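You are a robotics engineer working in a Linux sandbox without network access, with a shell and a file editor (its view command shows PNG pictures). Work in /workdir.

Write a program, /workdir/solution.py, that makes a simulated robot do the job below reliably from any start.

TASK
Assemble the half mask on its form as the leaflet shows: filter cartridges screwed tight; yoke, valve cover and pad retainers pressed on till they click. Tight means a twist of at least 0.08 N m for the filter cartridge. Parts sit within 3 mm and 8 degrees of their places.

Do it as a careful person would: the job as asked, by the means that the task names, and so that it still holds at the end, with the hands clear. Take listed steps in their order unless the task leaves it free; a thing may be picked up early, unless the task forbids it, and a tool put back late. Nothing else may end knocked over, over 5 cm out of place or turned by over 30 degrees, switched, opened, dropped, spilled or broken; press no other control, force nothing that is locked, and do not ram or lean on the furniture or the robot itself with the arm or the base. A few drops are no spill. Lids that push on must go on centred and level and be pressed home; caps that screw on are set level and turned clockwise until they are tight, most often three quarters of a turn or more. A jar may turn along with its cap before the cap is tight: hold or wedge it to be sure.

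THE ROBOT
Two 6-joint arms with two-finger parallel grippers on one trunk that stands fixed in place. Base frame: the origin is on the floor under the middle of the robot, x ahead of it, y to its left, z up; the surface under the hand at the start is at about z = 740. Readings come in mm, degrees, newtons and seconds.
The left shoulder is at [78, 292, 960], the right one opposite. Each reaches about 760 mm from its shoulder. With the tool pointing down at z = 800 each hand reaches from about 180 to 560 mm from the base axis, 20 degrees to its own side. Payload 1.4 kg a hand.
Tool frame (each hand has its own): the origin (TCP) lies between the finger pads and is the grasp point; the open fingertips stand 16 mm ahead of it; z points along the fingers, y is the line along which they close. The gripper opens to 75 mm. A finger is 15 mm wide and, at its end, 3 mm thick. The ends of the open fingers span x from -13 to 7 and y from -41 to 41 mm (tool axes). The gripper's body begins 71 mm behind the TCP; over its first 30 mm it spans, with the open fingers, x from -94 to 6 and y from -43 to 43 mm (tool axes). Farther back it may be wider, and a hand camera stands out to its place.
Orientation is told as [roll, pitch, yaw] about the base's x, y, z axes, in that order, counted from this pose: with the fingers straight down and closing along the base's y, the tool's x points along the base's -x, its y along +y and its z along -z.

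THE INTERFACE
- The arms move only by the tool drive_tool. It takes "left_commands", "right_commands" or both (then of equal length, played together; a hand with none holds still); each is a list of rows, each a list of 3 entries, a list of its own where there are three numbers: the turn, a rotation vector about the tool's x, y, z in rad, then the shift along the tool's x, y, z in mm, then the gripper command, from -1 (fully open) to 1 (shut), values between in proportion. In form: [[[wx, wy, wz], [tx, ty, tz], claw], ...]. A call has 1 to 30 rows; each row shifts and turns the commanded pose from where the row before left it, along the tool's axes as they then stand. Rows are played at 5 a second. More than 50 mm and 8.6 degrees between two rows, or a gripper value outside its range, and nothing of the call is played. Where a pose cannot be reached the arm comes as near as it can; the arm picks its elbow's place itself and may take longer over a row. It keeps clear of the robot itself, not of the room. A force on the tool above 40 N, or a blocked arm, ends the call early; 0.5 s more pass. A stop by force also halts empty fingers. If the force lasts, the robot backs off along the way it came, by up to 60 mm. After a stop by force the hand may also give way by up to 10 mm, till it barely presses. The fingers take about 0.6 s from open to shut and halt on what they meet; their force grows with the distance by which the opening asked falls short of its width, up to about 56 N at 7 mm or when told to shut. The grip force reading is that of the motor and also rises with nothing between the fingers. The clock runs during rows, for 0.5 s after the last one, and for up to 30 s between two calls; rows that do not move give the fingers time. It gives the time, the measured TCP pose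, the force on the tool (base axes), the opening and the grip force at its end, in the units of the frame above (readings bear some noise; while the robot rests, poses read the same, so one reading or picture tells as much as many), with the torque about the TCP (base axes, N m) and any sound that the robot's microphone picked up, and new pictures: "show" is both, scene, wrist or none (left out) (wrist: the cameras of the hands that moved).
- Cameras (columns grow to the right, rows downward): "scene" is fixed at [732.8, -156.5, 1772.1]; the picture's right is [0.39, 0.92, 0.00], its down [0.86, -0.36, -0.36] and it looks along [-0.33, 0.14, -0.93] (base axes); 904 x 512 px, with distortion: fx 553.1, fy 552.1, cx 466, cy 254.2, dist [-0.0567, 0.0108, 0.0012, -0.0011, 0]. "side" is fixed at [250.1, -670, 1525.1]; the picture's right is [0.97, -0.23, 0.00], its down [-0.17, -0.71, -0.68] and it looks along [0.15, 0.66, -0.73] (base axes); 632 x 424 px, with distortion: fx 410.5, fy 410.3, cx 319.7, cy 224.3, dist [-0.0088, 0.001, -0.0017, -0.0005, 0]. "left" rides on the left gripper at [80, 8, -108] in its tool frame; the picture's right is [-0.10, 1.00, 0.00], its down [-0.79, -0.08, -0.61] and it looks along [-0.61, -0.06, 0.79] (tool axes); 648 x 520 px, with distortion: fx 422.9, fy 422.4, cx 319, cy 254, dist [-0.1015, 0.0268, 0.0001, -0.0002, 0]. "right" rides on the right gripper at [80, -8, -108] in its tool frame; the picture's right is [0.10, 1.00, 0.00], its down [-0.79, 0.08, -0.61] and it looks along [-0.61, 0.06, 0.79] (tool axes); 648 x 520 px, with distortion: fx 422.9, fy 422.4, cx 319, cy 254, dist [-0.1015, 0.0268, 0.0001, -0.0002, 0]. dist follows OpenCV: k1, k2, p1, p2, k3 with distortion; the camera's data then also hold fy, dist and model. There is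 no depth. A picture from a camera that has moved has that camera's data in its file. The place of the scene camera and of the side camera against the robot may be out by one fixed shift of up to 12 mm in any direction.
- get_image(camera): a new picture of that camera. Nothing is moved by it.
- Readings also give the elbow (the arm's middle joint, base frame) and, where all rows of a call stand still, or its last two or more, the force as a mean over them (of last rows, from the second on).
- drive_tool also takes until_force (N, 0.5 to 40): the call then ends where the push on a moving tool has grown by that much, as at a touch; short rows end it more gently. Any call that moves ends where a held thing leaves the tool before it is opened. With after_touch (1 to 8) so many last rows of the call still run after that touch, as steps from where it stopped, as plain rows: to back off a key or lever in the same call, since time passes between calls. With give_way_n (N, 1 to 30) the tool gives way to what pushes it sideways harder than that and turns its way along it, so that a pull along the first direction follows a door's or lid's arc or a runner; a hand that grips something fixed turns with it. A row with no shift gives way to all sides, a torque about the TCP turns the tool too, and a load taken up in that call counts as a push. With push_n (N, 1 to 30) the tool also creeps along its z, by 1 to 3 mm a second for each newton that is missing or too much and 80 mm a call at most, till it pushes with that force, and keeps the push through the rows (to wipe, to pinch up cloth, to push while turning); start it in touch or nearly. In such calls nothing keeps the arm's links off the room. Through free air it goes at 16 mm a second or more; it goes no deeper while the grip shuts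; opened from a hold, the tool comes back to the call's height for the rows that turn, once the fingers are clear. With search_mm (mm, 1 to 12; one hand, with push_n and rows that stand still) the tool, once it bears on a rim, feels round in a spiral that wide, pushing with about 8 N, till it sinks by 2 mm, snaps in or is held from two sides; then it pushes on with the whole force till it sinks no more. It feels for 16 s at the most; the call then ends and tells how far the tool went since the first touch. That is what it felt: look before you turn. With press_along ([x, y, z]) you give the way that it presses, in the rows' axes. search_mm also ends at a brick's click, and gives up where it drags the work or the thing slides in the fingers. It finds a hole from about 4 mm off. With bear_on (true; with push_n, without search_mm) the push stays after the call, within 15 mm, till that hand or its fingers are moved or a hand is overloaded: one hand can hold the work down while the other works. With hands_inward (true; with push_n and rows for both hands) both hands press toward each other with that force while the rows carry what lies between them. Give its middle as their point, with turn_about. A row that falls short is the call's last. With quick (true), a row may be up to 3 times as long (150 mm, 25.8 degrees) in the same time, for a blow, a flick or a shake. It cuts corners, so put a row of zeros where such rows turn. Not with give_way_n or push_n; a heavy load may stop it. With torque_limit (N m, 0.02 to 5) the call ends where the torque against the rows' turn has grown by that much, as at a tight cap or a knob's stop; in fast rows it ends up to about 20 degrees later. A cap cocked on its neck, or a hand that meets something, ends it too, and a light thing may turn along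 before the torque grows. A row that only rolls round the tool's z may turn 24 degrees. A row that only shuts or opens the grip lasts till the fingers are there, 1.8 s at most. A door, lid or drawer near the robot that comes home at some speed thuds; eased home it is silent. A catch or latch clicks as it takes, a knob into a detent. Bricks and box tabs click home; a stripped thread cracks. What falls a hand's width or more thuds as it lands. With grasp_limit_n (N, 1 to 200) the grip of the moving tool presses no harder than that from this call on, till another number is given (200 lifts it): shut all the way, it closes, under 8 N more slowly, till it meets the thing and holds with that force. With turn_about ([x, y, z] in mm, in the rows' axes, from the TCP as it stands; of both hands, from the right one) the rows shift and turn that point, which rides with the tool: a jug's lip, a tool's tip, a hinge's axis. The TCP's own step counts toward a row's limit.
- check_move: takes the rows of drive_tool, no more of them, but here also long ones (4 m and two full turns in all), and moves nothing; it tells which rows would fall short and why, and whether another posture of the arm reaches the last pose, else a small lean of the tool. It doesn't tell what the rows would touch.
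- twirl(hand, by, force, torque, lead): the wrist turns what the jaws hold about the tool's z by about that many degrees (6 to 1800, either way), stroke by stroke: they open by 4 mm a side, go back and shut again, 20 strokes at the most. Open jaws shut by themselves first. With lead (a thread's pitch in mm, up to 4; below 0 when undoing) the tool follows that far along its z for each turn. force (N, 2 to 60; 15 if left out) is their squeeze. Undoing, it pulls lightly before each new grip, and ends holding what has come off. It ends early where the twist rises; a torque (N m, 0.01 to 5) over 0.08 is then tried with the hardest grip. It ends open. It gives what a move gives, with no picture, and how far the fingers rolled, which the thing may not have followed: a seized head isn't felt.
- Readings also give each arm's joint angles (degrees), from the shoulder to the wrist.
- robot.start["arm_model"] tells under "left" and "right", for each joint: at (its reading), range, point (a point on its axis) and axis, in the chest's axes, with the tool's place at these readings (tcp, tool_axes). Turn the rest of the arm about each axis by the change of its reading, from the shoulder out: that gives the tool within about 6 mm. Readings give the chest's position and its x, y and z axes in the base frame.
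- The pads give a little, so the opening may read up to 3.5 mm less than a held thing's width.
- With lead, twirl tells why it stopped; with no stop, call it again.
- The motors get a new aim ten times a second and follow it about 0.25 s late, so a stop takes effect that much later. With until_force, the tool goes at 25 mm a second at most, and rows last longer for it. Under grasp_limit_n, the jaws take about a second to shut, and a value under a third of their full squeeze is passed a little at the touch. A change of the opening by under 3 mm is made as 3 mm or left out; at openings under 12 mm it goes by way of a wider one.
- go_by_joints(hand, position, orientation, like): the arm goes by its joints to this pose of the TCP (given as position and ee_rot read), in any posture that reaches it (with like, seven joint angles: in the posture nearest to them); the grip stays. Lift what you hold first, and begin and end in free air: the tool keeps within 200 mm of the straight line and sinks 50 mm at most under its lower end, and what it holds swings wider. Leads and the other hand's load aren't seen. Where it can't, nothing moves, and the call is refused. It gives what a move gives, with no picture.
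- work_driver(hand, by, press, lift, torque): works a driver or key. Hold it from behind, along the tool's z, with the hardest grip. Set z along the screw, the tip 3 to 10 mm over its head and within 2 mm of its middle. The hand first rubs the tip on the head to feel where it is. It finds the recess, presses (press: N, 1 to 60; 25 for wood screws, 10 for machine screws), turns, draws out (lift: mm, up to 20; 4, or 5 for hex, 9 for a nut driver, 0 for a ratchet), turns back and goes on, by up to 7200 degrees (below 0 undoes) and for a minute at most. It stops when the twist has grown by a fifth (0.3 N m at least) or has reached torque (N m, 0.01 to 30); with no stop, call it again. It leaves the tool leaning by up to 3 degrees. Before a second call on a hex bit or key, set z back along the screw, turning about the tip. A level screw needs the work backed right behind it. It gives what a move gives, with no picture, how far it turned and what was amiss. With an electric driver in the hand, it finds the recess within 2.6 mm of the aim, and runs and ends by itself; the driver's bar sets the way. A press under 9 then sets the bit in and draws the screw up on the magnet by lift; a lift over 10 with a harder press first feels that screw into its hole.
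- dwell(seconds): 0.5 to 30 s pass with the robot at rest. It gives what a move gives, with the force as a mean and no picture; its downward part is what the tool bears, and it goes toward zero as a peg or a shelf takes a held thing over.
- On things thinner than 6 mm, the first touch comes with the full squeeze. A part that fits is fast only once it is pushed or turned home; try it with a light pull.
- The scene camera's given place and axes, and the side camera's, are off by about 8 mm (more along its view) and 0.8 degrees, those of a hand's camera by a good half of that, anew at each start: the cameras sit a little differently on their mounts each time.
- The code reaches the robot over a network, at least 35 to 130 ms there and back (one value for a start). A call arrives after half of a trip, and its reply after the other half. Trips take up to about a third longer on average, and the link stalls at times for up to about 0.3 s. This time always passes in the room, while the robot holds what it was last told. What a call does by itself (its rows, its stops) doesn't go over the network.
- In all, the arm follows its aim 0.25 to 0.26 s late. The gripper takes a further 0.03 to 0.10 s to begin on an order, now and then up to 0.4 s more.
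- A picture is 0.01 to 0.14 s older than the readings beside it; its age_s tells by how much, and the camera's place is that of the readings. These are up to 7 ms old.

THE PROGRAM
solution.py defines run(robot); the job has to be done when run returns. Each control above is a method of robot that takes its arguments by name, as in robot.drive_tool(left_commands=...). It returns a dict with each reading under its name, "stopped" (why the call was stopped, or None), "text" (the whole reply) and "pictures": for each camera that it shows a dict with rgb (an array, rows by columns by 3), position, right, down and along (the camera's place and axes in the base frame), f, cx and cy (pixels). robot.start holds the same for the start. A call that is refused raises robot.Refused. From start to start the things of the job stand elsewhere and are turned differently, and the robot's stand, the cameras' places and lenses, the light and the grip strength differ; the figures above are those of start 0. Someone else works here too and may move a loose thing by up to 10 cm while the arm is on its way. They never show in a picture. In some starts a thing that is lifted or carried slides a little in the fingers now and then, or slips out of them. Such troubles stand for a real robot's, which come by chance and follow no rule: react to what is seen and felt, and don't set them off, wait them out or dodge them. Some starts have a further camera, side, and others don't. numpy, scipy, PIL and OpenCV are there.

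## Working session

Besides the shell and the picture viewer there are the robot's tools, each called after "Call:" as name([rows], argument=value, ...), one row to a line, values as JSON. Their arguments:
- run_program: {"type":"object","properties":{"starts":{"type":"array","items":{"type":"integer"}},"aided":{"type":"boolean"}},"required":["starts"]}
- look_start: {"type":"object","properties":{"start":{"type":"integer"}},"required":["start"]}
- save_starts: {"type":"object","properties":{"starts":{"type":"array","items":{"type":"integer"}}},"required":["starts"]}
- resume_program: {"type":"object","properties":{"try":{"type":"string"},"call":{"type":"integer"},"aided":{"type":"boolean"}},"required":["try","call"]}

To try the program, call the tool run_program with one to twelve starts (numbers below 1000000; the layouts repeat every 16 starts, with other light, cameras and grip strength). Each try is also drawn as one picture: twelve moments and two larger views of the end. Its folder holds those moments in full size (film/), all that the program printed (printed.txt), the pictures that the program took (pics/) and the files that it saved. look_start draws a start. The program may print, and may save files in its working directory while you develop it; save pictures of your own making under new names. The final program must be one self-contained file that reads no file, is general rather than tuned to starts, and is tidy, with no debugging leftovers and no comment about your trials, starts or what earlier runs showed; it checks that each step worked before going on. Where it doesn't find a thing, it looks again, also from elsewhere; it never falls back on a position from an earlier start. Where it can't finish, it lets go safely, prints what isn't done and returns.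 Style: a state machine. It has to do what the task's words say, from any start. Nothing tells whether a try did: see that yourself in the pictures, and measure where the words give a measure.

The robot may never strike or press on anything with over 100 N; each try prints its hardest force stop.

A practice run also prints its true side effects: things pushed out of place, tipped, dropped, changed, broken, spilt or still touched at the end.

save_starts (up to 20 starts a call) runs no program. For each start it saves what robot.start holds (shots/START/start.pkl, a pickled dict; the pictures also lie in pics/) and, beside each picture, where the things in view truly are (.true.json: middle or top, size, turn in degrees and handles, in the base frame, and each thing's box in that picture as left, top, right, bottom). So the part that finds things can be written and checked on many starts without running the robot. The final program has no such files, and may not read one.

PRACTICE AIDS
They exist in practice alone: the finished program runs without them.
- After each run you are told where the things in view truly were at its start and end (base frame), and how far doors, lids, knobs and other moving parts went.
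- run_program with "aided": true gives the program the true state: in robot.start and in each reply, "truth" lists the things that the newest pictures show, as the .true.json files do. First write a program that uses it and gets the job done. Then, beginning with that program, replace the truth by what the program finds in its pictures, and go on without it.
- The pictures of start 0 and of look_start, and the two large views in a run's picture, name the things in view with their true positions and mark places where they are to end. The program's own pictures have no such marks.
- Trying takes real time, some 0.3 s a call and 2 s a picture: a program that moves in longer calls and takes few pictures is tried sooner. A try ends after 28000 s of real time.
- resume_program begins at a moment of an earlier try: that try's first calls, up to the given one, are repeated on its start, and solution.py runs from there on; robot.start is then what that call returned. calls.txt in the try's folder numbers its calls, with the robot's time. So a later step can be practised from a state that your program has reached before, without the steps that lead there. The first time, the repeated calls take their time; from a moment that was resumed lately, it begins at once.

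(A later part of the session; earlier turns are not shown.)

```bash
cd /workdir/dev; cat src/s90_job.py
```

```text
# ---------------------------------------------------------------- the job

def leaflet_seats(form):
    """The seats in the leaflet's order."""
    stand = Seat(FORM, None, (0, 0, 0), 0)
    stand.part = form
    mask = Seat(FACEPIECE, stand, (0, 0, PLATE[2]), 16, within=1.2)
    sides = [PORTS["left"], PORTS["right"]]
    cartridges = [Seat(CARTRIDGE, mask, (*port, 57.7), 9, rest=6, within=0.5, screwed=True) for port in sides]
    return [mask,
            Seat(YOKE, mask, (*LUG, 52), 10.1, rest=1.2, yaw=90, within=0.6, span=21, leans=tuple(range(-20, 21, 4))),
            Seat(OUTLET, mask, (*PORTS["chin"], 62.6), 4.1),
            *[Seat(INLET, mask, (*port, 62.6), 4.1) for port in sides],
            Seat(COVER, mask, (*PORTS["chin"], 58.4), 8.3, rest=1.2, span=10),
            *cartridges,
            *[Seat(PAD, cartridge, (0, 0, 32), 4, within=0.8) for cartridge in cartridges],
            *[Seat(RETAINER, cartridge, (0, 0, 31.8), 5, rest=1.2, span=10) for cartridge in cartridges]]


State = enum.Enum("State", "SURVEY CALIBRATE CHOOSE DRAG FETCH STAGE OFFER INSPECT RETAKE PRESS SCREW RECOVER FINISH END")


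class Job:
    """The state machine. Each state is a method that gives the next state; a Trouble leads to RECOVER."""

    PATIENCE = 8

    def __init__(self, robot):
        self.robot = robot
        self.bench = Bench(robot, [FORM, LEAFLET, FACEPIECE, YOKE, OUTLET, INLET, INLET, COVER] + 2 * [CARTRIDGE, PAD, RETAINER])
        self.seats = leaflet_seats(self.bench.all(FORM)[0])
        self.state, self.calibrated = State.SURVEY, False
        self.arm, self.thing, self.carry, self.clicked = None, None, None, False

    @property
    def seat(self):
        return next((seat for seat in self.seats if not seat.done), None)

    def step(self):
        try:
            self.state = getattr(self, self.state.name.lower())()
        except (Trouble, self.robot.Refused) as trouble:
            print(f"{self.state.name}: {trouble}")
            if self.state is State.FINISH:
                self.state = State.END
            elif self.seat is None or self.seat.troubles >= self.PATIENCE + 3:
                self.state = State.FINISH
            else:
                self.seat.troubles += 1
                self.state = State.RECOVER

    # ---- finding the parts

    def survey(self):
        self.bench.survey([kind for kind in (FORM, self.seat.kind) if not self.bench.all(kind, "fixed") or kind is not FORM])
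        if not self.bench.all(FORM, "fixed"):
            raise Trouble("the form is not to be seen")
        return State.CHOOSE if self.calibrated else State.CALIBRATE

    def calibrate(self):
        """Each hand looks at the form from several sides, which tells its camera's place and its joints' offsets."""
        bench, form = self.bench, self.bench.all(FORM)[0]
        for arm in bench.arms.values():
            found = 0
            for turn, distance in ((0, 290), (-35, 270), (35, 250)):
                view = bench.look_at(arm, raised(form.place, 20)[:3, 3], turn, distance)
                found += bool(view and form in bench.see_all(arm, view))
            if not found:
                raise Trouble("the form is not where it seemed to be")
        self.calibrated = True
        return State.SURVEY

    def choose(self):
        seat = self.seat
        if seat is None or seat.troubles >= self.PATIENCE:
            return State.FINISH
        if seat.part:
            return State.INSPECT
        plans = [(plan_carry(self.bench, thing, seat), thing) for thing in self.bench.all(seat.kind, "loose")]
        if not plans:
            raise Trouble(f"no {seat.kind.name} is to be seen")
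        self.carry, self.thing = max(plans, key=lambda plan: plan[0].score)
        if self.carry.score < -90:
            return State.DRAG
        self.arm = self.bench.use(self.carry.arm)
        return State.FETCH

    # ---- carrying

    def find_again(self):
        """See the chosen part from nearby; tells whether it still lies as it was planned for."""
        thing, planned = self.thing, self.thing.place
        if not self.bench.see_anew(self.arm, self.arm.view(), thing):
            self.bench.mirages.append((thing.kind, thing.place[:3, 3]))
            thing.state = "missing"
            raise Trouble(f"the {thing.kind.name} is not where it was")
        return np.all(np.less(apart(planned, thing.place), 6))

    def drag(self):
        """Draw a part that no grip reaches over the table, with the shut fingertips behind it."""
        bench, thing = self.bench, self.thing
        arm, T, shift = plan_drag(bench, thing)
        self.arm, touch = bench.use(arm), inv(thing.place) @ T
        arm.grip(75)
        bench.approach(arm, T, thing.kind.height + 35)
        if not self.find_again():
            return State.CHOOSE
        T = thing.place @ touch
        arm.grip(0, grasp_limit_n=10)
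        arm.settle(raised(T, thing.kind.height + 2), TIP, 1.5, 2.5, tries=3)
        for goal, speed in ((T, 3), (moved(T, shift), 5), (moved(T, shift - 8 * unit(shift)), 3)):
            arm.move(goal, speed, free=False)
        arm.move(raised(arm.seen_tool(), 25), speed=6)
        thing.state = "missing"
        self.seat.troubles += 1
        return State.SURVEY

    def fetch(self):
        bench, arm, thing = self.bench, self.arm, self.thing
        kind = thing.kind
        grip, width, over = kind.grips[self.carry.grip], kind.widths[self.carry.grip], kind.height - kind.level
        arm.grip(opening(width))
        bench.approach(arm, thing.place @ grip, over + 45)
        if not self.find_again():
            return State.CHOOSE
        for height in (over + 8, 0, 0, 0, 0):
            if apart(arm.seen_tool(), thing.place @ grip)[0] < 1.5:
                break
            arm.settle(raised(thing.place @ grip, height), within=2.5 if height else 1.0, level=3.0 if height else 1.3, tries=4)
            thing.loosen(0.3)
            if not bench.see(arm, arm.view(), thing) and height:
                raise Trouble(f"the {kind.name} is not where it was")
        if kind.ledge:
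            arm.grip(width + 3)
            arm.move(raised(thing.place @ grip, -kind.ledge), speed=2, free=False)
        arm.take(thing, grip, width)
        arm.move(raised(arm.seen_tool(), 25), speed=8)
        bench.see_load(arm, arm.view())
        return State.OFFER if self.carry.spot is None else State.STAGE

    def stage(self):
        """Set the held part down on the table, where it can be gripped anew."""
        bench, arm, thing, spot = self.bench, self.arm, self.arm.load, self.carry.spot
        rest = plan_rest(bench, arm, spot)
        if rest is None:
            raise Trouble(f"the {thing.kind.name} cannot be set down")
        bench.approach(arm, rest @ inv(arm.in_hand), 22)
        bench.see_load(arm, arm.view())
        arm.move(raised(rest, -4) @ inv(arm.in_hand), speed=3, free=False)
        place = arm.seen_tool() @ arm.in_hand
        arm.relax()
        arm.let_go(16)
        thing.stands(upright((*place[:2, 3], bench.room.table), yaw_of(place)), 2.5)
        arm.move(raised(arm.seen_tool(), 28), speed=5)
        bench.see_anew(arm, arm.view(), thing)
        return State.CHOOSE

    def sight(self, sunk=False):
        """The held part's pose against its seat, both from one picture. A sunk part may be hidden, and so may the form."""
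        bench, arm, seat = self.bench, self.arm, self.seat
        for _ in range(3):
            view = arm.view()
            base, load = bench.see(arm, view, seat.base.part), bench.see_load(arm, view)
            if (base or seat.base.kind is FORM) and (load or sunk):
                return inv(seat.place) @ arm.seen_tool() @ arm.in_hand
            seat.base.part.loosen(2, 3 if seat.screwed else 0.5)
        raise Trouble(f"the {seat.kind.name} or its seat is not to be seen")

    def align(self, stance, height):
        """Bring the held part to rest right over its seat. A cartridge that its thread has caught meanwhile stays there."""
        arm, seat = self.arm, self.seat
        for tries in range(9):
            arm.settle(raised(seat.place, height) @ stance @ inv(arm.in_hand), arm.in_hand[:3, 3], seat.within, 2.0)
            miss = self.sight()[:3, 3] - raised(stance, height)[:3, 3]
            if seat.screwed and miss[2] < seat.mouth - height:
                return arm.move(raised(arm.seen_tool(), -12), speed=3, free=False)
            if np.hypot(*miss[:2]) < seat.within + 0.04 * tries and abs(miss[2]) < 2.8:
                return
        raise Trouble(f"the {seat.kind.name} does not come to rest over its seat")

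    def lower(self, stance):
        """Come down on the seat, less far if the part leans; gives None if it went in, else how it lies.
        One that snaps on may feel for its way."""
        arm, seat = self.arm, self.seat
        sunk = min(seat.mouth - 2.0, seat.rest + 4 + 0.25 * lean_of(stance))
        arm.move(raised(seat.place, seat.rest - 2.5 + 0.018 * lean_of(stance) ** 2) @ stance @ inv(arm.in_hand), speed=3, free=False)
        lie = self.sight(sunk=True)
        if lie[2, 3] > sunk and seat.span:
            arm.feel_for_seat()
            lie = self.sight(sunk=True)
            if sunk < lie[2, 3] < seat.mouth - 2:
                arm.move(raised(arm.seen_tool(), seat.rest - lie[2, 3]), speed=2, free=False)
                lie = self.sight(sunk=True)
        return None if lie[2, 3] < sunk else lie

    def offer(self):
        """Put the held part on its seat. A cartridge is let go just over its thread, which would else catch it with a jolt."""
        bench, arm, seat = self.bench, self.arm, self.seat
        stance = plan_stance(bench, arm, seat.place, [seat.base.part], seat.leans)
        if stance is None:
            raise Trouble(f"the {seat.kind.name} lies badly in the hand")
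        seat.base.part.loosen(0.5, 0.2)
        bench.approach(arm, seat.place @ stance @ inv(arm.in_hand), seat.mouth + 20)
        if seat.screwed:
            arm.grip(0, grasp_limit_n=10)
        self.sight()
        arm.heard = ""
        for _ in range(6):
            self.align(stance, seat.mouth + (7.5 if seat.screwed else 5))
            stuck = None if seat.screwed else self.lower(stance)
            if stuck is None:
                break
            off_the_rim = np.clip(12 * (stuck[:2, 2] - stance[:2, 2]), -0.7, 0.7)
            stance[:2, 3] = np.clip(stance[:2, 3] + off_the_rim, -1.4, 1.4)
            arm.move(raised(arm.seen_tool(), 12), speed=4)
        else:
            raise Trouble(f"the {seat.kind.name} does not go on")
        for _ in range(3 * (seat.kind is PAD)):
            sunk = seat.mouth + 0.5 - apply(inv(seat.place) @ arm.seen_tool(), TIP)[2]
            if sunk > 0:
                arm.move(raised(arm.seen_tool(), sunk + 0.6), speed=1.5, free=False)
        seat.part, seat.hold = arm.load, (arm, stance @ inv(arm.in_hand), seat.kind.widths[self.carry.grip])
        if not seat.screwed:
            arm.relax()
        arm.let_go(5 if seat.screwed or seat.kind.softness else 11)
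        seat.part.stands(raised(seat.place, seat.rest), 1, 2, "fixed")
        if seat.screwed:
            arm.grip(68)
        arm.move(raised(arm.seen_tool(), 25), speed=4)
        self.clicked = "snap" in arm.heard
        return State.INSPECT

    # ---- checking and fastening

    def measure(self, seat, arm, view):
        """A placed part's offset from its seat, both from one picture; None if either does not show."""
        seat.base.part.loosen(0.5, 0.2)
        seat.part.stands(raised(seat.place, seat.rest / 2), 1.5, 1 + seat.rest / 2, "fixed")
        base, part = self.bench.see(arm, view, seat.base.part), self.bench.see(arm, view, seat.part)
        return inv(base.T @ seat.local) @ part.T if base and part else None

    def seated(self, height, aside=2.5):
        """Whether the part is seen on its seat, at most that far over and beside it; if it is not, the hand looks from elsewhere too."""
        arm, seat = self.arm, self.seat
        for turn in (None, 0, 35, -35):
            view = arm.view() if turn is None else self.bench.look_at(arm, seat.place[:3, 3], turn, 210)
            lie = view and self.measure(seat, arm, view)
            if lie is not None and np.hypot(*lie[:2, 3]) < aside and lie[2, 3] < height:
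                return True
        return False

    def inspect(self):
        seat = self.seat
        if not (self.seated(6.5, 3.5) if seat.kind is YOKE and seat.troubles % 2 == 0 else self.seated(seat.rest + 2.2)):
            return State.RETAKE
        if seat.screwed or seat.span:
            return State.SCREW if seat.screwed else State.PRESS
        seat.done = True
        return State.CHOOSE

    def retake(self):
        """Grip a part that lies askew on its seat as it was held before, and lift it off. If the fingers meet none, it is gone."""
        bench, seat = self.bench, self.seat
        (arm, grip, width), part, seat.part = seat.hold, seat.part, None
        print(f"The {seat.kind.name} is not on its seat.")
        seat.troubles += 1
        self.arm, part.state = bench.use(arm), "missing"
        arm.grip(opening(width))
        bench.approach(arm, seat.place @ grip, 45)
        bench.see(arm, arm.view(), seat.base.part)
        part.stands(raised(seat.place, seat.rest + 2.5), 2, 2, "missing")
        arm.settle(part.place @ grip, within=1.2, level=2.0, tries=3)
        arm.take(part, grip, width)
        if seat.screwed:
            arm.move(turned(arm.seen_tool(), Z * 25 * DEG, part.place[:3, 3]), speed=10, free=False)
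        arm.move(raised(arm.seen_tool(), 25), speed=4)
        return State.OFFER if bench.see_load(arm, arm.view()) else State.RECOVER

    def press(self):
        """Push with the fingertips, ever harder, till the part clicks. The arm bears its hardest push only briefly: that is for later tries."""
        bench, seat = self.bench, self.seat
        part, height = seat.part, seat.kind.height + seat.rest
        arm, axes = plan_push(bench, apply(seat.place, Z * height), seat.span, [seat.base.part] + [s.part for s in self.seats if s.base is seat.base],
                              yaw_of(seat.base.part.place) if seat.kind.period else None)
        self.arm = bench.use(arm)

        def at(rise):
            return pose(apply(seat.place, Z * (height + rise)) - axes @ TIP, axes)

        hover = 5 + 1.8 * max(apply(inv(seat.place), part.place[:3, 3])[2] - seat.rest - 0.7, 0)
        arm.grip(seat.span)
        bench.approach(arm, at(0), hover + 11)
        for _ in range(2):
            if not bench.see(arm, arm.view(), seat.base.part):
                raise Trouble(f"the seat of the {seat.kind.name} is not to be seen")
            arm.settle(at(hover), TIP, 1.0, 2.5)
        arm.heard = ""
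        arm.move(at(-1), speed=3, free=False)
        T, force, stop = at(-1), 0, None
        slant, aims = (9, (6, 11, 15, 18, 34)) if seat.pressed else (5, (6, 10, 13, 16, 19, 22, 25, 30))
        way, seat.pressed = -Z + np.tan(slant * DEG) * unit((T[:3, 3] - waist(arm.hand)) * (1, 1, 0)), True
        for aim in aims:
            stop, force = arm.work([(T, way * f) for f in np.linspace(force, aim, 4)[1:]], TIP), aim
            if stop or "snap" in arm.heard or self.clicked and force > 12:
                break
        if not stop:
            arm.work([(T, way * f) for f in np.linspace(force, 0, 8)[1:]], TIP)
        arm.move(at(25))
        self.clicked |= "snap" in arm.heard
        if not self.clicked or not self.seated(2.2):
            raise Trouble(f"the {seat.kind.name} did not click home")
        seat.done = True
        return State.CHOOSE

    def screw(self):
        """Turn a cartridge clockwise, stroke by stroke, till the twist stops the hand twice at the same place."""
        bench, seat = self.bench, self.seat
        part = seat.part
        arm, tilt, first, last = plan_strokes(bench, part)
        self.arm, home = bench.use(arm), part.kind.grip(0, 0, 0, tilt)
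        point = apply(inv(home), 28 * Z)

        def at(azimuth):
            return upright(part.place[:3, 3], azimuth) @ home

        def stroke():
            start = yaw_of(arm.seen_tool() @ inv(home))
            arm.grip(0, grasp_limit_n=12)
            if abs(arm.width - part.kind.widths[0] + 1.5) > 5:
                raise Trouble("the fingers did not meet the cartridge")
            azimuths = start + (last - start) * eased(int(abs(last - start) / 3.6) + 1)
            arm.work([(at(start), -Z * force) for force in (2, 4)], point)
            stop = arm.work([(at(azimuth), -4 * Z) for azimuth in azimuths], point, torque_limit=0.25)
            end = yaw_of(arm.seen_tool() @ inv(home))
            if not stop:
                arm.work([(at(end), -Z * force) for force in (2, 0)], point)
            arm.grip(68)
            arm.follow(joints_for(arm.hand, inv(arm.drift) @ np.array([at(a) for a in end + (first - end) * eased(int(abs(first - end) / 6) + 2)])))
            return start - end, stop

        arm.grip(68)
        bench.approach(arm, at(first), 28)
        turned_by, stops = 0.0, 0
        while stops < 2:
            part.loosen(0.5, 1)
            if not bench.see(arm, arm.view(), part) or turned_by > 1300:
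                raise Trouble("the cartridge does not draw down its thread")
            arm.settle(at(first), within=1.0, level=2.0, tries=3)
            angle, stop = stroke()
            turned_by, stops = turned_by + angle, (stops + 1 if angle < 25 else 1) if stop else 0
        arm.move(raised(arm.seen_tool(), 28), speed=6)
        if not self.seated(2.0):
            raise Trouble("the cartridge is stuck over its seat")
        seat.done = True
        return State.CHOOSE

    # ---- troubles and the end

    def recover(self):
        """Back off; a part that is still in the hand goes down on the table."""
        bench = self.bench
        for arm in bench.arms.values():
            if arm.load:
                bench.back_off(arm)
                self.arm, self.carry = arm, Carry(spot=plan_spot(bench, arm))
                return State.STAGE
        if self.arm:
            self.arm.grip(min(75, self.arm.width + 12))
            bench.back_off(self.arm)
        return State.SURVEY

    def finish(self):
        for seat in self.seats:
            if not seat.done:
                print(f"Not done: the {seat.kind.name} is not fitted.")
        for arm in self.bench.arms.values():
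            if arm.load:
                arm.let_go(12)
            self.bench.back_off(arm)
            self.bench.park(arm)
        return State.END


def run(robot):
    job = Job(robot)
    while job.state is not State.END:
        job.step()
```

```bash
cd /workdir/dev; cat src/s55_things.py src/s60_arm.py
```

```text
# ---------------------------------------------------------------- things, grips and obstacles

def raised(T, height):
    return moved(T, Z * height)


def leaning(azimuth, tilt):
    """Tool axes that point `tilt` degrees off the vertical toward `azimuth` and close level."""
    return rot(Z * azimuth * DEG) @ rot(-Y * tilt * DEG) @ DOWN


class Kind:
    """A sort of part. `holds` are (x, y, width, azimuths, cost); the fingertips go `level` mm over its foot."""

    TILTS = np.r_[np.arange(-25, 45, 3.0), np.arange(46.5, 52, 1.5), np.arange(52, 61.0)]
    AROUND = np.arange(-180, 180, 7.5)

    def __init__(self, name, shape, radius, height, width=0.0, level=0.0, ledge=0.0, squeeze=20.0, period=0.0, softness=0.0, weight=0.0, holds=None, lumps=None):
        self.name, self.shape, self.radius, self.height, self.ledge = name, shape, radius, height, ledge
        self.level, self.squeeze, self.period, self.softness, self.weight = level, squeeze, period, softness, weight
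        self.lumps = np.array(lumps or [(0, 0, 0, 0, radius, height)], float)
        self.grips, self.tilts, self.widths, self.costs = map(np.array, zip(*[
            (self.grip(x, y, azimuth, tilt, span), tilt, span, cost(azimuth) + 0.4 * max(tilt - 45, 0))
            for x, y, span, azimuths, cost in holds or [(0, 0, width, self.AROUND, lambda azimuth: 0)]
            for azimuth in azimuths for tilt in self.TILTS]))

    def grip(self, x, y, azimuth, tilt, width=0.0):
        """The tool's pose in the part's frame, with the fingers' lowest corner just short of (x, y).
        The flattest grips, which serve to reach far, take the part higher up and nearer to the robot."""
        R, stretch = leaning(azimuth, tilt), np.clip((tilt - 45) / 8, 0, 1)
        corner = TIP if tilt >= 0 else TIP - 13.4 * X
        short = np.clip((45 - tilt) / 10, 0, 5) + 0.06 * width * stretch if tilt >= 0 else -4.0
        level = self.level + stretch * max(0.72 * self.height - 2.5 - self.level, 0)
        return pose((x, y, level) - R @ corner - short * rot(Z * azimuth * DEG)[:, 0], R)

    def lumps_at(self, T):
        """Rounded boxes that stand for this part at a pose: x, y, yaw, half length, half width, radius, top."""
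        middles = apply(T, np.c_[self.lumps[:, :2], self.lumps[:, 5]])
        return np.c_[middles[:, :2], np.full(len(middles), yaw_of(T)), self.lumps[:, 2:5], middles[:, 2]]


def port_hold(x, y):
    """Fingers on a port bear the facepiece best where they close along the line to its middle."""
    return x, y, 30.7, Kind.AROUND, lambda azimuth: 10 * abs(np.cos(np.arctan2(y, x) - azimuth * DEG)) ** 2


FORM = Kind("form", form_shape(), 128, 46, period=360, lumps=[(0, 0, *PLATE[:2], 0, 10), (-8, 0, 0, 0, 54, 46), (20, 0, 0, 0, 42, 46)])
LEAFLET = Kind("leaflet", leaflet_shape(), 220, 260, period=360, lumps=[(12 * k + 80, 0, 80, 212, 0, 21.7 * (k + 1)) for k in range(12)])
FACEPIECE = Kind("facepiece", facepiece_shape(), 67, 67, level=63, ledge=7, squeeze=45, period=360, weight=0.7,
                 holds=[port_hold(*at) for at in PORTS.values()],
                 lumps=[(-8, 0, 0, 0, 60, 42), (20, 0, 0, 0, 47, 42), (-8, 0, 0, 0, 50, 56), (18, 0, 0, 0, 40, 56), (*LUG, 3.3, 7.7, 0, 62)]
                 + [(*at, 0, 0, radius, top) for at in PORTS.values() for radius, top in ((19, 58.6), (15.4, 67))])
YOKE = Kind("yoke", yoke_shape(), 47, 12, level=3.5, squeeze=35, period=180, lumps=[(0, 0, 46, 10, 0, 12)],
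            holds=[(x * end, 0, width, (90 + 90 * end,), lambda azimuth, cost=cost: cost)
                   for end in (-1, 1) for x, width, cost in ((0, 14.7, 0), (24, 11.5, 4), (41, 19.8, 9))])
OUTLET = Kind("outlet valve", valve_shape("orange"), 10.5, 16, width=9, level=8, squeeze=20, softness=0.25)
INLET = Kind("inlet valve", valve_shape("yellow"), 10.5, 16, width=9, level=8, squeeze=20, softness=0.25)
COVER = Kind("valve cover", can_shape(18.9, 24.85, 0.1, "dark", (15.34,)), 19, 25, width=38, level=11, squeeze=25)
CARTRIDGE = Kind("cartridge", cartridge_shape(), 29, 36, width=57.5, level=20, squeeze=25, weight=0.5)
PAD = Kind("dust pad", can_shape(22, 9.8, 0.4, "any"), 22, 10, width=44, level=6.3, squeeze=8, softness=0.35)
RETAINER = Kind("retainer", can_shape(29.5, 13.4, 0.2, "blue", (26.25, 13.7, 12.0)), 29.5, 13.5, width=59, level=4, squeeze=20)


class Thing:
    """One part: where it stands, and whether it is missing, loose, held or fixed."""

    def __init__(self, kind, room):
        self.kind, self.room, self.slot, self.state = kind, room, room.add(), "missing"

    def stands(self, T, doubt, lift=0.3, state="loose"):
        self.state = state
        self.room.put(self.slot, T if self.kind.period else pose(T[:3, 3]), (doubt, doubt, lift, 0.8 * doubt * bool(self.kind.period)))

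    def loosen(self, doubt, lift=0.0):
        self.room.loosen(self.slot, (doubt, doubt, lift, 0.8 * doubt * bool(self.kind.period)))

    @property
    def place(self):
        return self.room.place(self.slot)

    @property
    def standing(self):
        return self.state in ("loose", "fixed")


def hand_points(hand, width):
    """Spheres (x, y, z, radius) on the hand's outside, in the tool frame."""
    points = []
    for side in (-1, 1):
        c = finger_corners(width, side)
        for a, b, n in ((4, 8, 10), (3, 2, 4), (2, 1, 4), (4, 5, 3), (5, 6, 8)):
            points += [(*p, 0) for p in np.linspace(c[a], c[b], n)]
        points += [(x, side * y, z, 3) for x in (4, -44, -91) for y, z in ((max(width / 2 + 22, 40), -65), (45, -98))]
    points += [(x, y, -68, 3) for x in (4, -91) for y in (-20, 0, 20)]
    points += [(-44, 0, z, radius) for z, radius in ((-125, 38), (-166, 38), (-225, 55))]
    points += [(x, 8 * SIDE[hand], -110, radius) for x, radius in ((20, 8), (40, 8), (60, 8), (82, 12))]
    return np.array(points, float)


def arm_balls(hand, q, width):
    """Spheres that cover a whole arm, in the base frame."""
    T, axes, joints = chain(hand, q)
    links = [(*p, 62) for a, b in zip(joints[1:4], joints[2:5]) for p in np.linspace(a, b, 8)]
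    motors = [(*joints[2], 100), (*joints[4], 90), (*joints[4] + 60 * SIDE[hand] * axes[4], 80)]
    return np.vstack([links, motors, carried(T, hand_points(hand, width)) + (0, 0, 0, 30)])


def clearances(points, lumps):
    """Distance from spheres (any leading shape, by 4) to the nearest of the lumps."""
    x, y, yaw, length, breadth, radius, top = lumps.T.astype(np.float32)
    points = points.astype(np.float32)
    dx, dy, cos, sin = points[..., :1] - x, points[..., 1:2] - y, np.cos(yaw * DEG), np.sin(yaw * DEG)
    aside = np.hypot(np.maximum(np.abs(dx * cos + dy * sin) - length, 0), np.maximum(np.abs(dy * cos - dx * sin) - breadth, 0)) - radius
    above = points[..., 2:3] - top
    distance = np.where((aside > 0) & (above > 0), np.hypot(aside, above), np.maximum(aside, above))
    return distance.min(-1) - points[..., 3]


def carried(poses, points):
    """Spheres given in the tool frame, at each of the tool's poses."""
    centres = points[:, :3] @ np.swapaxes(poses[..., :3, :3], -1, -2) + poses[..., None, :3, 3]
    return np.concatenate([centres, np.broadcast_to(points[:, 3:], centres.shape[:-1] + (1,))], -1)


# ---------------------------------------------------------------- moving an arm

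class Trouble(Exception):
    """A step did not work out."""


def eased(n):
    """n shares from just above 0 up to 1, slow at both ends."""
    t = np.arange(1, n + 1) / n
    return t - 0.6 * np.sin(2 * np.pi * t) / (2 * np.pi)


def between(A, B, share):
    return pose(A[:3, 3] + share * (B[:3, 3] - A[:3, 3]), A[:3, :3] @ rot(share * rotvec(A[:3, :3].T @ B[:3, :3])))


def apart(A, B):
    """Distance (mm) and angle (degrees) between two poses."""
    return np.linalg.norm(A[:3, 3] - B[:3, 3]), np.linalg.norm(rotvec(A[:3, :3].T @ B[:3, :3])) / DEG


def angles_of(T):
    """A tool's roll, pitch and yaw, as the robot tells them."""
    return Rotation.from_matrix(T[:3, :3] @ DOWN.T).as_euler("xyz", degrees=True).tolist()


class Arm:
    """One arm, moved in true poses: joint offsets and friction are made up for here."""

    FRICTION = np.array([0.17, 0.33, 0.17, 0.2, 0.2, 0.2])
    MOST_BIAS = np.array([0.6 * DEG] * 3 + [3, 3, 5])

    def __init__(self, robot, readings, room, hand):
        self.robot, self.readings, self.room, self.hand = robot, readings, room, hand
        self.aim, self.aim_doubt, self.claw = self.read, self.doubt(2.0, 0.3), -1.0
        self.mount, self.views = inv(self.read) @ Picture(robot.start["pictures"][hand]).pose, 1
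        self.eye, self.eye_doubt = self.mount, spread(inv(self.mount), 0, 0, 5.0, 0.3)
        self.heard, self.drift, self.bias, self.settled = "", np.eye(4), np.zeros(6), 0
        self.load, self.held_width, self.shapes, self.in_hand, self.gripped = None, 0.0, [], np.eye(4), np.eye(4)

    def reading(self, name):
        return self.readings[f"{self.hand}_{name}"]

    @property
    def read(self):
        return pose(self.reading("position"), Rotation.from_euler("xyz", self.reading("ee_rot"), degrees=True).as_matrix() @ DOWN)

    @property
    def q(self):
        """The true joint angles."""
        q = joints_for(self.hand, self.read)
        return q + self.room.joint_error(self.hand, q)

    @property
    def tool(self):
        return chain(self.hand, self.q)[0]

    @property
    def width(self):
        return self.reading("grip_width")

    def slack(self, poses):
        """Degrees from the nearest joint limit at each true pose."""
        return slack(joints_for(self.hand, poses) - self.room.state[Map.OFFSETS[self.hand]])

    def call(self, control, **arguments):
        reply = getattr(self.robot, control)(**arguments)
        self.readings.update(reply)
        self.heard += reply.get("heard") or ""
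        if self.load and self.width < 0.6 * self.held_width:
            thing, self.load = self.load, None
            thing.state, self.aim, self.aim_doubt = "missing", self.read, self.doubt(10.0, 2.0)
            raise Trouble(f"the {thing.kind.name} slipped out of the fingers")
        return reply

    def play(self, aims, **options):
        """Send aims (in the motors' own terms) as rows; gives the reason of an early stop, if any."""
        rows = []
        for aim in aims:
            distance, angle = apart(self.aim, aim)
            self.aim_doubt = self.aim_doubt + self.doubt(0.1 * np.sqrt(distance), 0.008 * np.sqrt(distance))
            count = int(max(distance / 48, angle / 8.3)) + 1
            for T in [between(self.aim, aim, (k + 1) / count) for k in range(count)]:
                step, self.aim = inv(self.aim) @ T, T
                rows.append([rotvec(step).tolist(), step[:3, 3].tolist(), float(self.claw)])
        for first in range(0, len(rows), 30):
            reply = self.call("drive_tool", **{self.hand + "_commands": rows[first:first + 30]}, **options)
            stop = reply["stopped"] or next((key for key in reply if "out of reach" in key), None)
            if stop:
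                self.aim, self.aim_doubt = self.read, self.doubt(10.0, 2.0)
                return stop
        return None

    @staticmethod
    def doubt(shift, turn):
        return np.diag(np.repeat((turn * DEG, shift), 3) ** 2)

    def trim(self, q):
        """The motors' aim wanders off the sum of the rows: correct it by where the arm came to rest in free air."""
        T, axes, points = chain(self.hand, q)
        play = np.c_[axes, np.cross(axes, T[:3, 3] - points)].T * DEG * (0.1, 0.13, 0.15, 0.15, 0.15, 0.2)
        weight = np.linalg.inv(self.aim_doubt + play @ play.T + self.doubt(0.45, 0.04))
        miss = difference(self.read, T)
        miss *= min(1.0, 6 / np.sqrt(miss @ weight @ miss + 1e-9))
        self.aim = stepped(self.aim, self.aim_doubt @ weight @ miss)
        self.aim_doubt = self.aim_doubt - self.aim_doubt @ weight @ self.aim_doubt

    def leads(self, q, force, point):
        """How far (degrees) the soft joints must be led for `point` (tool frame) to push with a force."""
        T, axes, points = chain(self.hand, q)
        return np.cross(axes, apply(T, point) - points) @ force / 1000 / STIFFNESS / DEG

    def bearing(self, q):
        """The joints' lead that bears the held thing's weight."""
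        return self.leads(q, Z * self.load.kind.weight, self.in_hand[:3, 3]) if self.load else 0

    def motor_angles(self, q):
        return q - self.room.joint_error(self.hand, q - self.room.joint_error(self.hand, q))

    def motor_pose(self, angles):
        return chain(self.hand, np.clip(angles, LIMITS[:, 0] + 0.3, LIMITS[:, 1] - 0.3))[0]

    def follow(self, path, pushes=None, free=True, **options):
        """Follow true joint angles. Each joint is led by its friction while it turns, by the load, and by `pushes` (degrees).
        In free air a last rocking of the aim, within the friction, brings each joint to its place from either side."""
        now, lead, aims = joints_for(self.hand, self.read), np.zeros(6), []
        for q, push in zip(path, np.zeros_like(path) if pushes is None else pushes):
            step = self.motor_angles(q) - now
            step[np.abs(step) < 0.02] = 0
            lead, now = np.where(step == 0, lead, np.sign(step) * self.FRICTION), now + step
            aims.append(now + lead + self.bearing(q) + push)
        aims += [now + self.bearing(q) + self.FRICTION * k for k in (1, 1, -1, -1, 0)] if free else [aims[-1]] * 2
        stop = self.play([self.motor_pose(aim) for aim in aims], **options)
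        if free and stop:
            raise Trouble(f"the arm was stopped: {stop}")
        if free and slack(now) > 1:
            self.trim(now)
        return stop

    def go(self, way):
        """Follow a long way, after which the last picture's correction no longer holds."""
        self.drift, self.settled = np.eye(4), 0
        self.follow(way)

    def work(self, steps, point, **options):
        """Go through (pose, force) steps, one a row, with `point` (tool frame) pushing by that force."""
        path = joints_for(self.hand, inv(self.drift) @ np.array([T for T, _ in steps]))
        if np.isnan(path).any():
            raise Trouble("a pose is out of reach")
        return self.follow(path, [self.leads(q, force, point) for q, (_, force) in zip(path, steps)], free=False, **options)

    def seen_tool(self):
        """The tool's pose as corrected by the latest picture."""
        return self.drift @ self.tool

    def load_points(self):
        """Spheres round the held thing, in the tool frame."""
        if not self.load:
            return np.zeros((0, 4))
        x, y, length, breadth, radius, _ = self.load.kind.lumps[0]
        ring = [(x + (length + radius) * np.cos(a), y + (breadth + radius) * np.sin(a), 0) for a in np.arange(12) * np.pi / 6]
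        return np.c_[apply(self.in_hand, ring), np.zeros(12)]

    def line(self, start, end, speed):
        """Joint angles along the straight way between two poses, about `speed` mm a row apart."""
        distance, angle = apart(start, end)
        return joints_for(self.hand, np.array([between(start, end, s) for s in eased(int(max(distance, 6 * angle) / speed * 1.3) + 1)]))

    def move(self, T, speed=15.0, **options):
        path = self.line(self.tool, inv(self.drift) @ T, speed)
        if np.isnan(path).any():
            raise Trouble("a pose is out of reach")
        return self.follow(path, **options)

    def jump(self, T):
        """A short move in free air, given to the joints as an absolute aim; it repeats better than rows do."""
        q = joints_for(self.hand, inv(self.drift) @ T)
        if np.isnan(q).any():
            raise Trouble("a pose is out of reach")
        wanted = self.motor_angles(q)
        aim = self.motor_pose(wanted + np.tanh((wanted - joints_for(self.hand, self.read)) / 0.3) * self.FRICTION + self.bearing(q))
        sent = stepped(aim, self.bias)
        try:
            reply = self.call("go_by_joints", hand=self.hand, position=sent[:3, 3].tolist(), orientation=angles_of(sent),
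                              like=self.reading("joint angles"))
        except self.robot.Refused:
            return self.move(T, speed=4)
        if reply["stopped"] or apart(self.seen_tool(), T)[0] > 11:
            self.aim, self.aim_doubt, self.bias = self.read, self.doubt(10.0, 2.0), np.zeros(6)
            raise Trouble("something is in the hand's way")
        self.aim, self.aim_doubt = aim, self.doubt(0.6, 0.1)

    def settle(self, T, point=TIP, within=0.6, level=1.5, tries=8):
        """Come to rest at a pose from a little above, again and again till `point` (tool frame) is near enough to its place."""
        miss = self.seen_tool()[:3, 3] - T[:3, 3]
        if miss[2] > 10 and np.hypot(*miss[:2]) > 2.5:
            self.move(raised(T, miss[2]), speed=3)
        if miss[2] > 18:
            self.move(raised(T, 9), speed=7)
        for _ in range(tries):
            self.jump(raised(T, 5))
            self.jump(T)
            self.settled += 1
            self.bias = np.clip(self.bias - difference(self.seen_tool(), T) / min(self.settled + 0.3, 4), -self.MOST_BIAS, self.MOST_BIAS)
            miss = apply(self.seen_tool(), point) - apply(T, point)
            if np.hypot(*miss[:2]) < within and abs(miss[2]) < level or miss[2] < -7:
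                return

    def grip(self, width, **options):
        """Set the opening (mm) without moving the arm."""
        self.claw = float(np.clip(1 - 2 * width / 75.5, -1, 1))
        for _ in range(3):
            if not self.play([self.aim] * 3, **options):
                break

    def relax(self):
        """Set the aim right where the arm is, so that it neither presses nor creeps."""
        now = joints_for(self.hand, self.read)
        self.play([self.motor_pose(now + self.bearing(now))])

    def feel_for_seat(self):
        """Let the held part, which bears on a rim, feel round for its way down."""
        self.play([self.aim] * 3, push_n=6, search_mm=3, press_along=(-Z @ self.seen_tool()[:3, :3]).tolist())
        self.aim, self.aim_doubt = self.read, self.doubt(10.0, 2.0)
        self.jump(self.seen_tool())

    def take(self, thing, grip, width):
        """Shut the fingers on a thing that stands between them."""
        kind, in_hand = thing.kind, inv(self.seen_tool()) @ thing.place
        self.relax()
        self.grip(0, grasp_limit_n=kind.squeeze)
        if not (1 - kind.softness) * width - 5 < self.width < width + 4:
            raise Trouble(f"the fingers met the {kind.name} badly, at {self.width:.0f} mm")
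        in_hand[1, 3] = inv(grip)[1, 3]
        self.load, self.held_width, self.in_hand, self.gripped, thing.state = thing, self.width, in_hand, in_hand, "held"
        self.shapes = [kind.shape.squashed(in_hand[1, :3], share) for share in np.arange(1, 0.999 - kind.softness, -0.025)]

    def let_go(self, play):
        """Open by `play` mm more than the held thing's own width; fingers that jam inside a rim rise out of it."""
        width, self.load = min(self.width / (1 - self.load.kind.softness) + play, 75), None
        for _ in range(3):
            self.grip(width)
            if self.width > width - 4:
                return
            self.grip(self.width - 3.5)
            self.move(raised(self.seen_tool(), 2.5), speed=1.5, free=False)

    def view(self):
        """A new picture from this hand. Its camera's place is steadier than the pose reading, and replaces it."""
        picture = Picture(self.call("get_image", camera=self.hand)["pictures"][self.hand])
        self.views += 1
        self.mount = stepped(self.mount, difference(inv(self.read) @ picture.pose, self.mount) / self.views)
        read = picture.pose @ inv(self.mount)
        self.readings.update({self.hand + "_position": read[:3, 3], self.hand + "_ee_rot": angles_of(read)})
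        picture.hand, picture.q = self.hand, joints_for(self.hand, read)
        if self.width > 60 and np.trace(self.eye_doubt[3:, 3:]) > 0.02:
            self.find_eye(picture)
        picture.mask_hand(self.eye, self.width)
        return picture

    def find_eye(self, picture):
        """Place the camera on the hand by the outline of the open fingers."""
        unknown = np.trace(self.eye_doubt[3:, 3:]) > 9
        fit = Fit(picture, fingers_shape(self.hand, self.width), inv(self.eye), self.eye_doubt,
                  search=56 * unknown, reaches=(20, 12, 7, 4, 3) if unknown else (4, 3))
        if fit.score > 0.7:
            self.eye, self.eye_doubt = inv(fit.T), fit.covariance
        return fit
```

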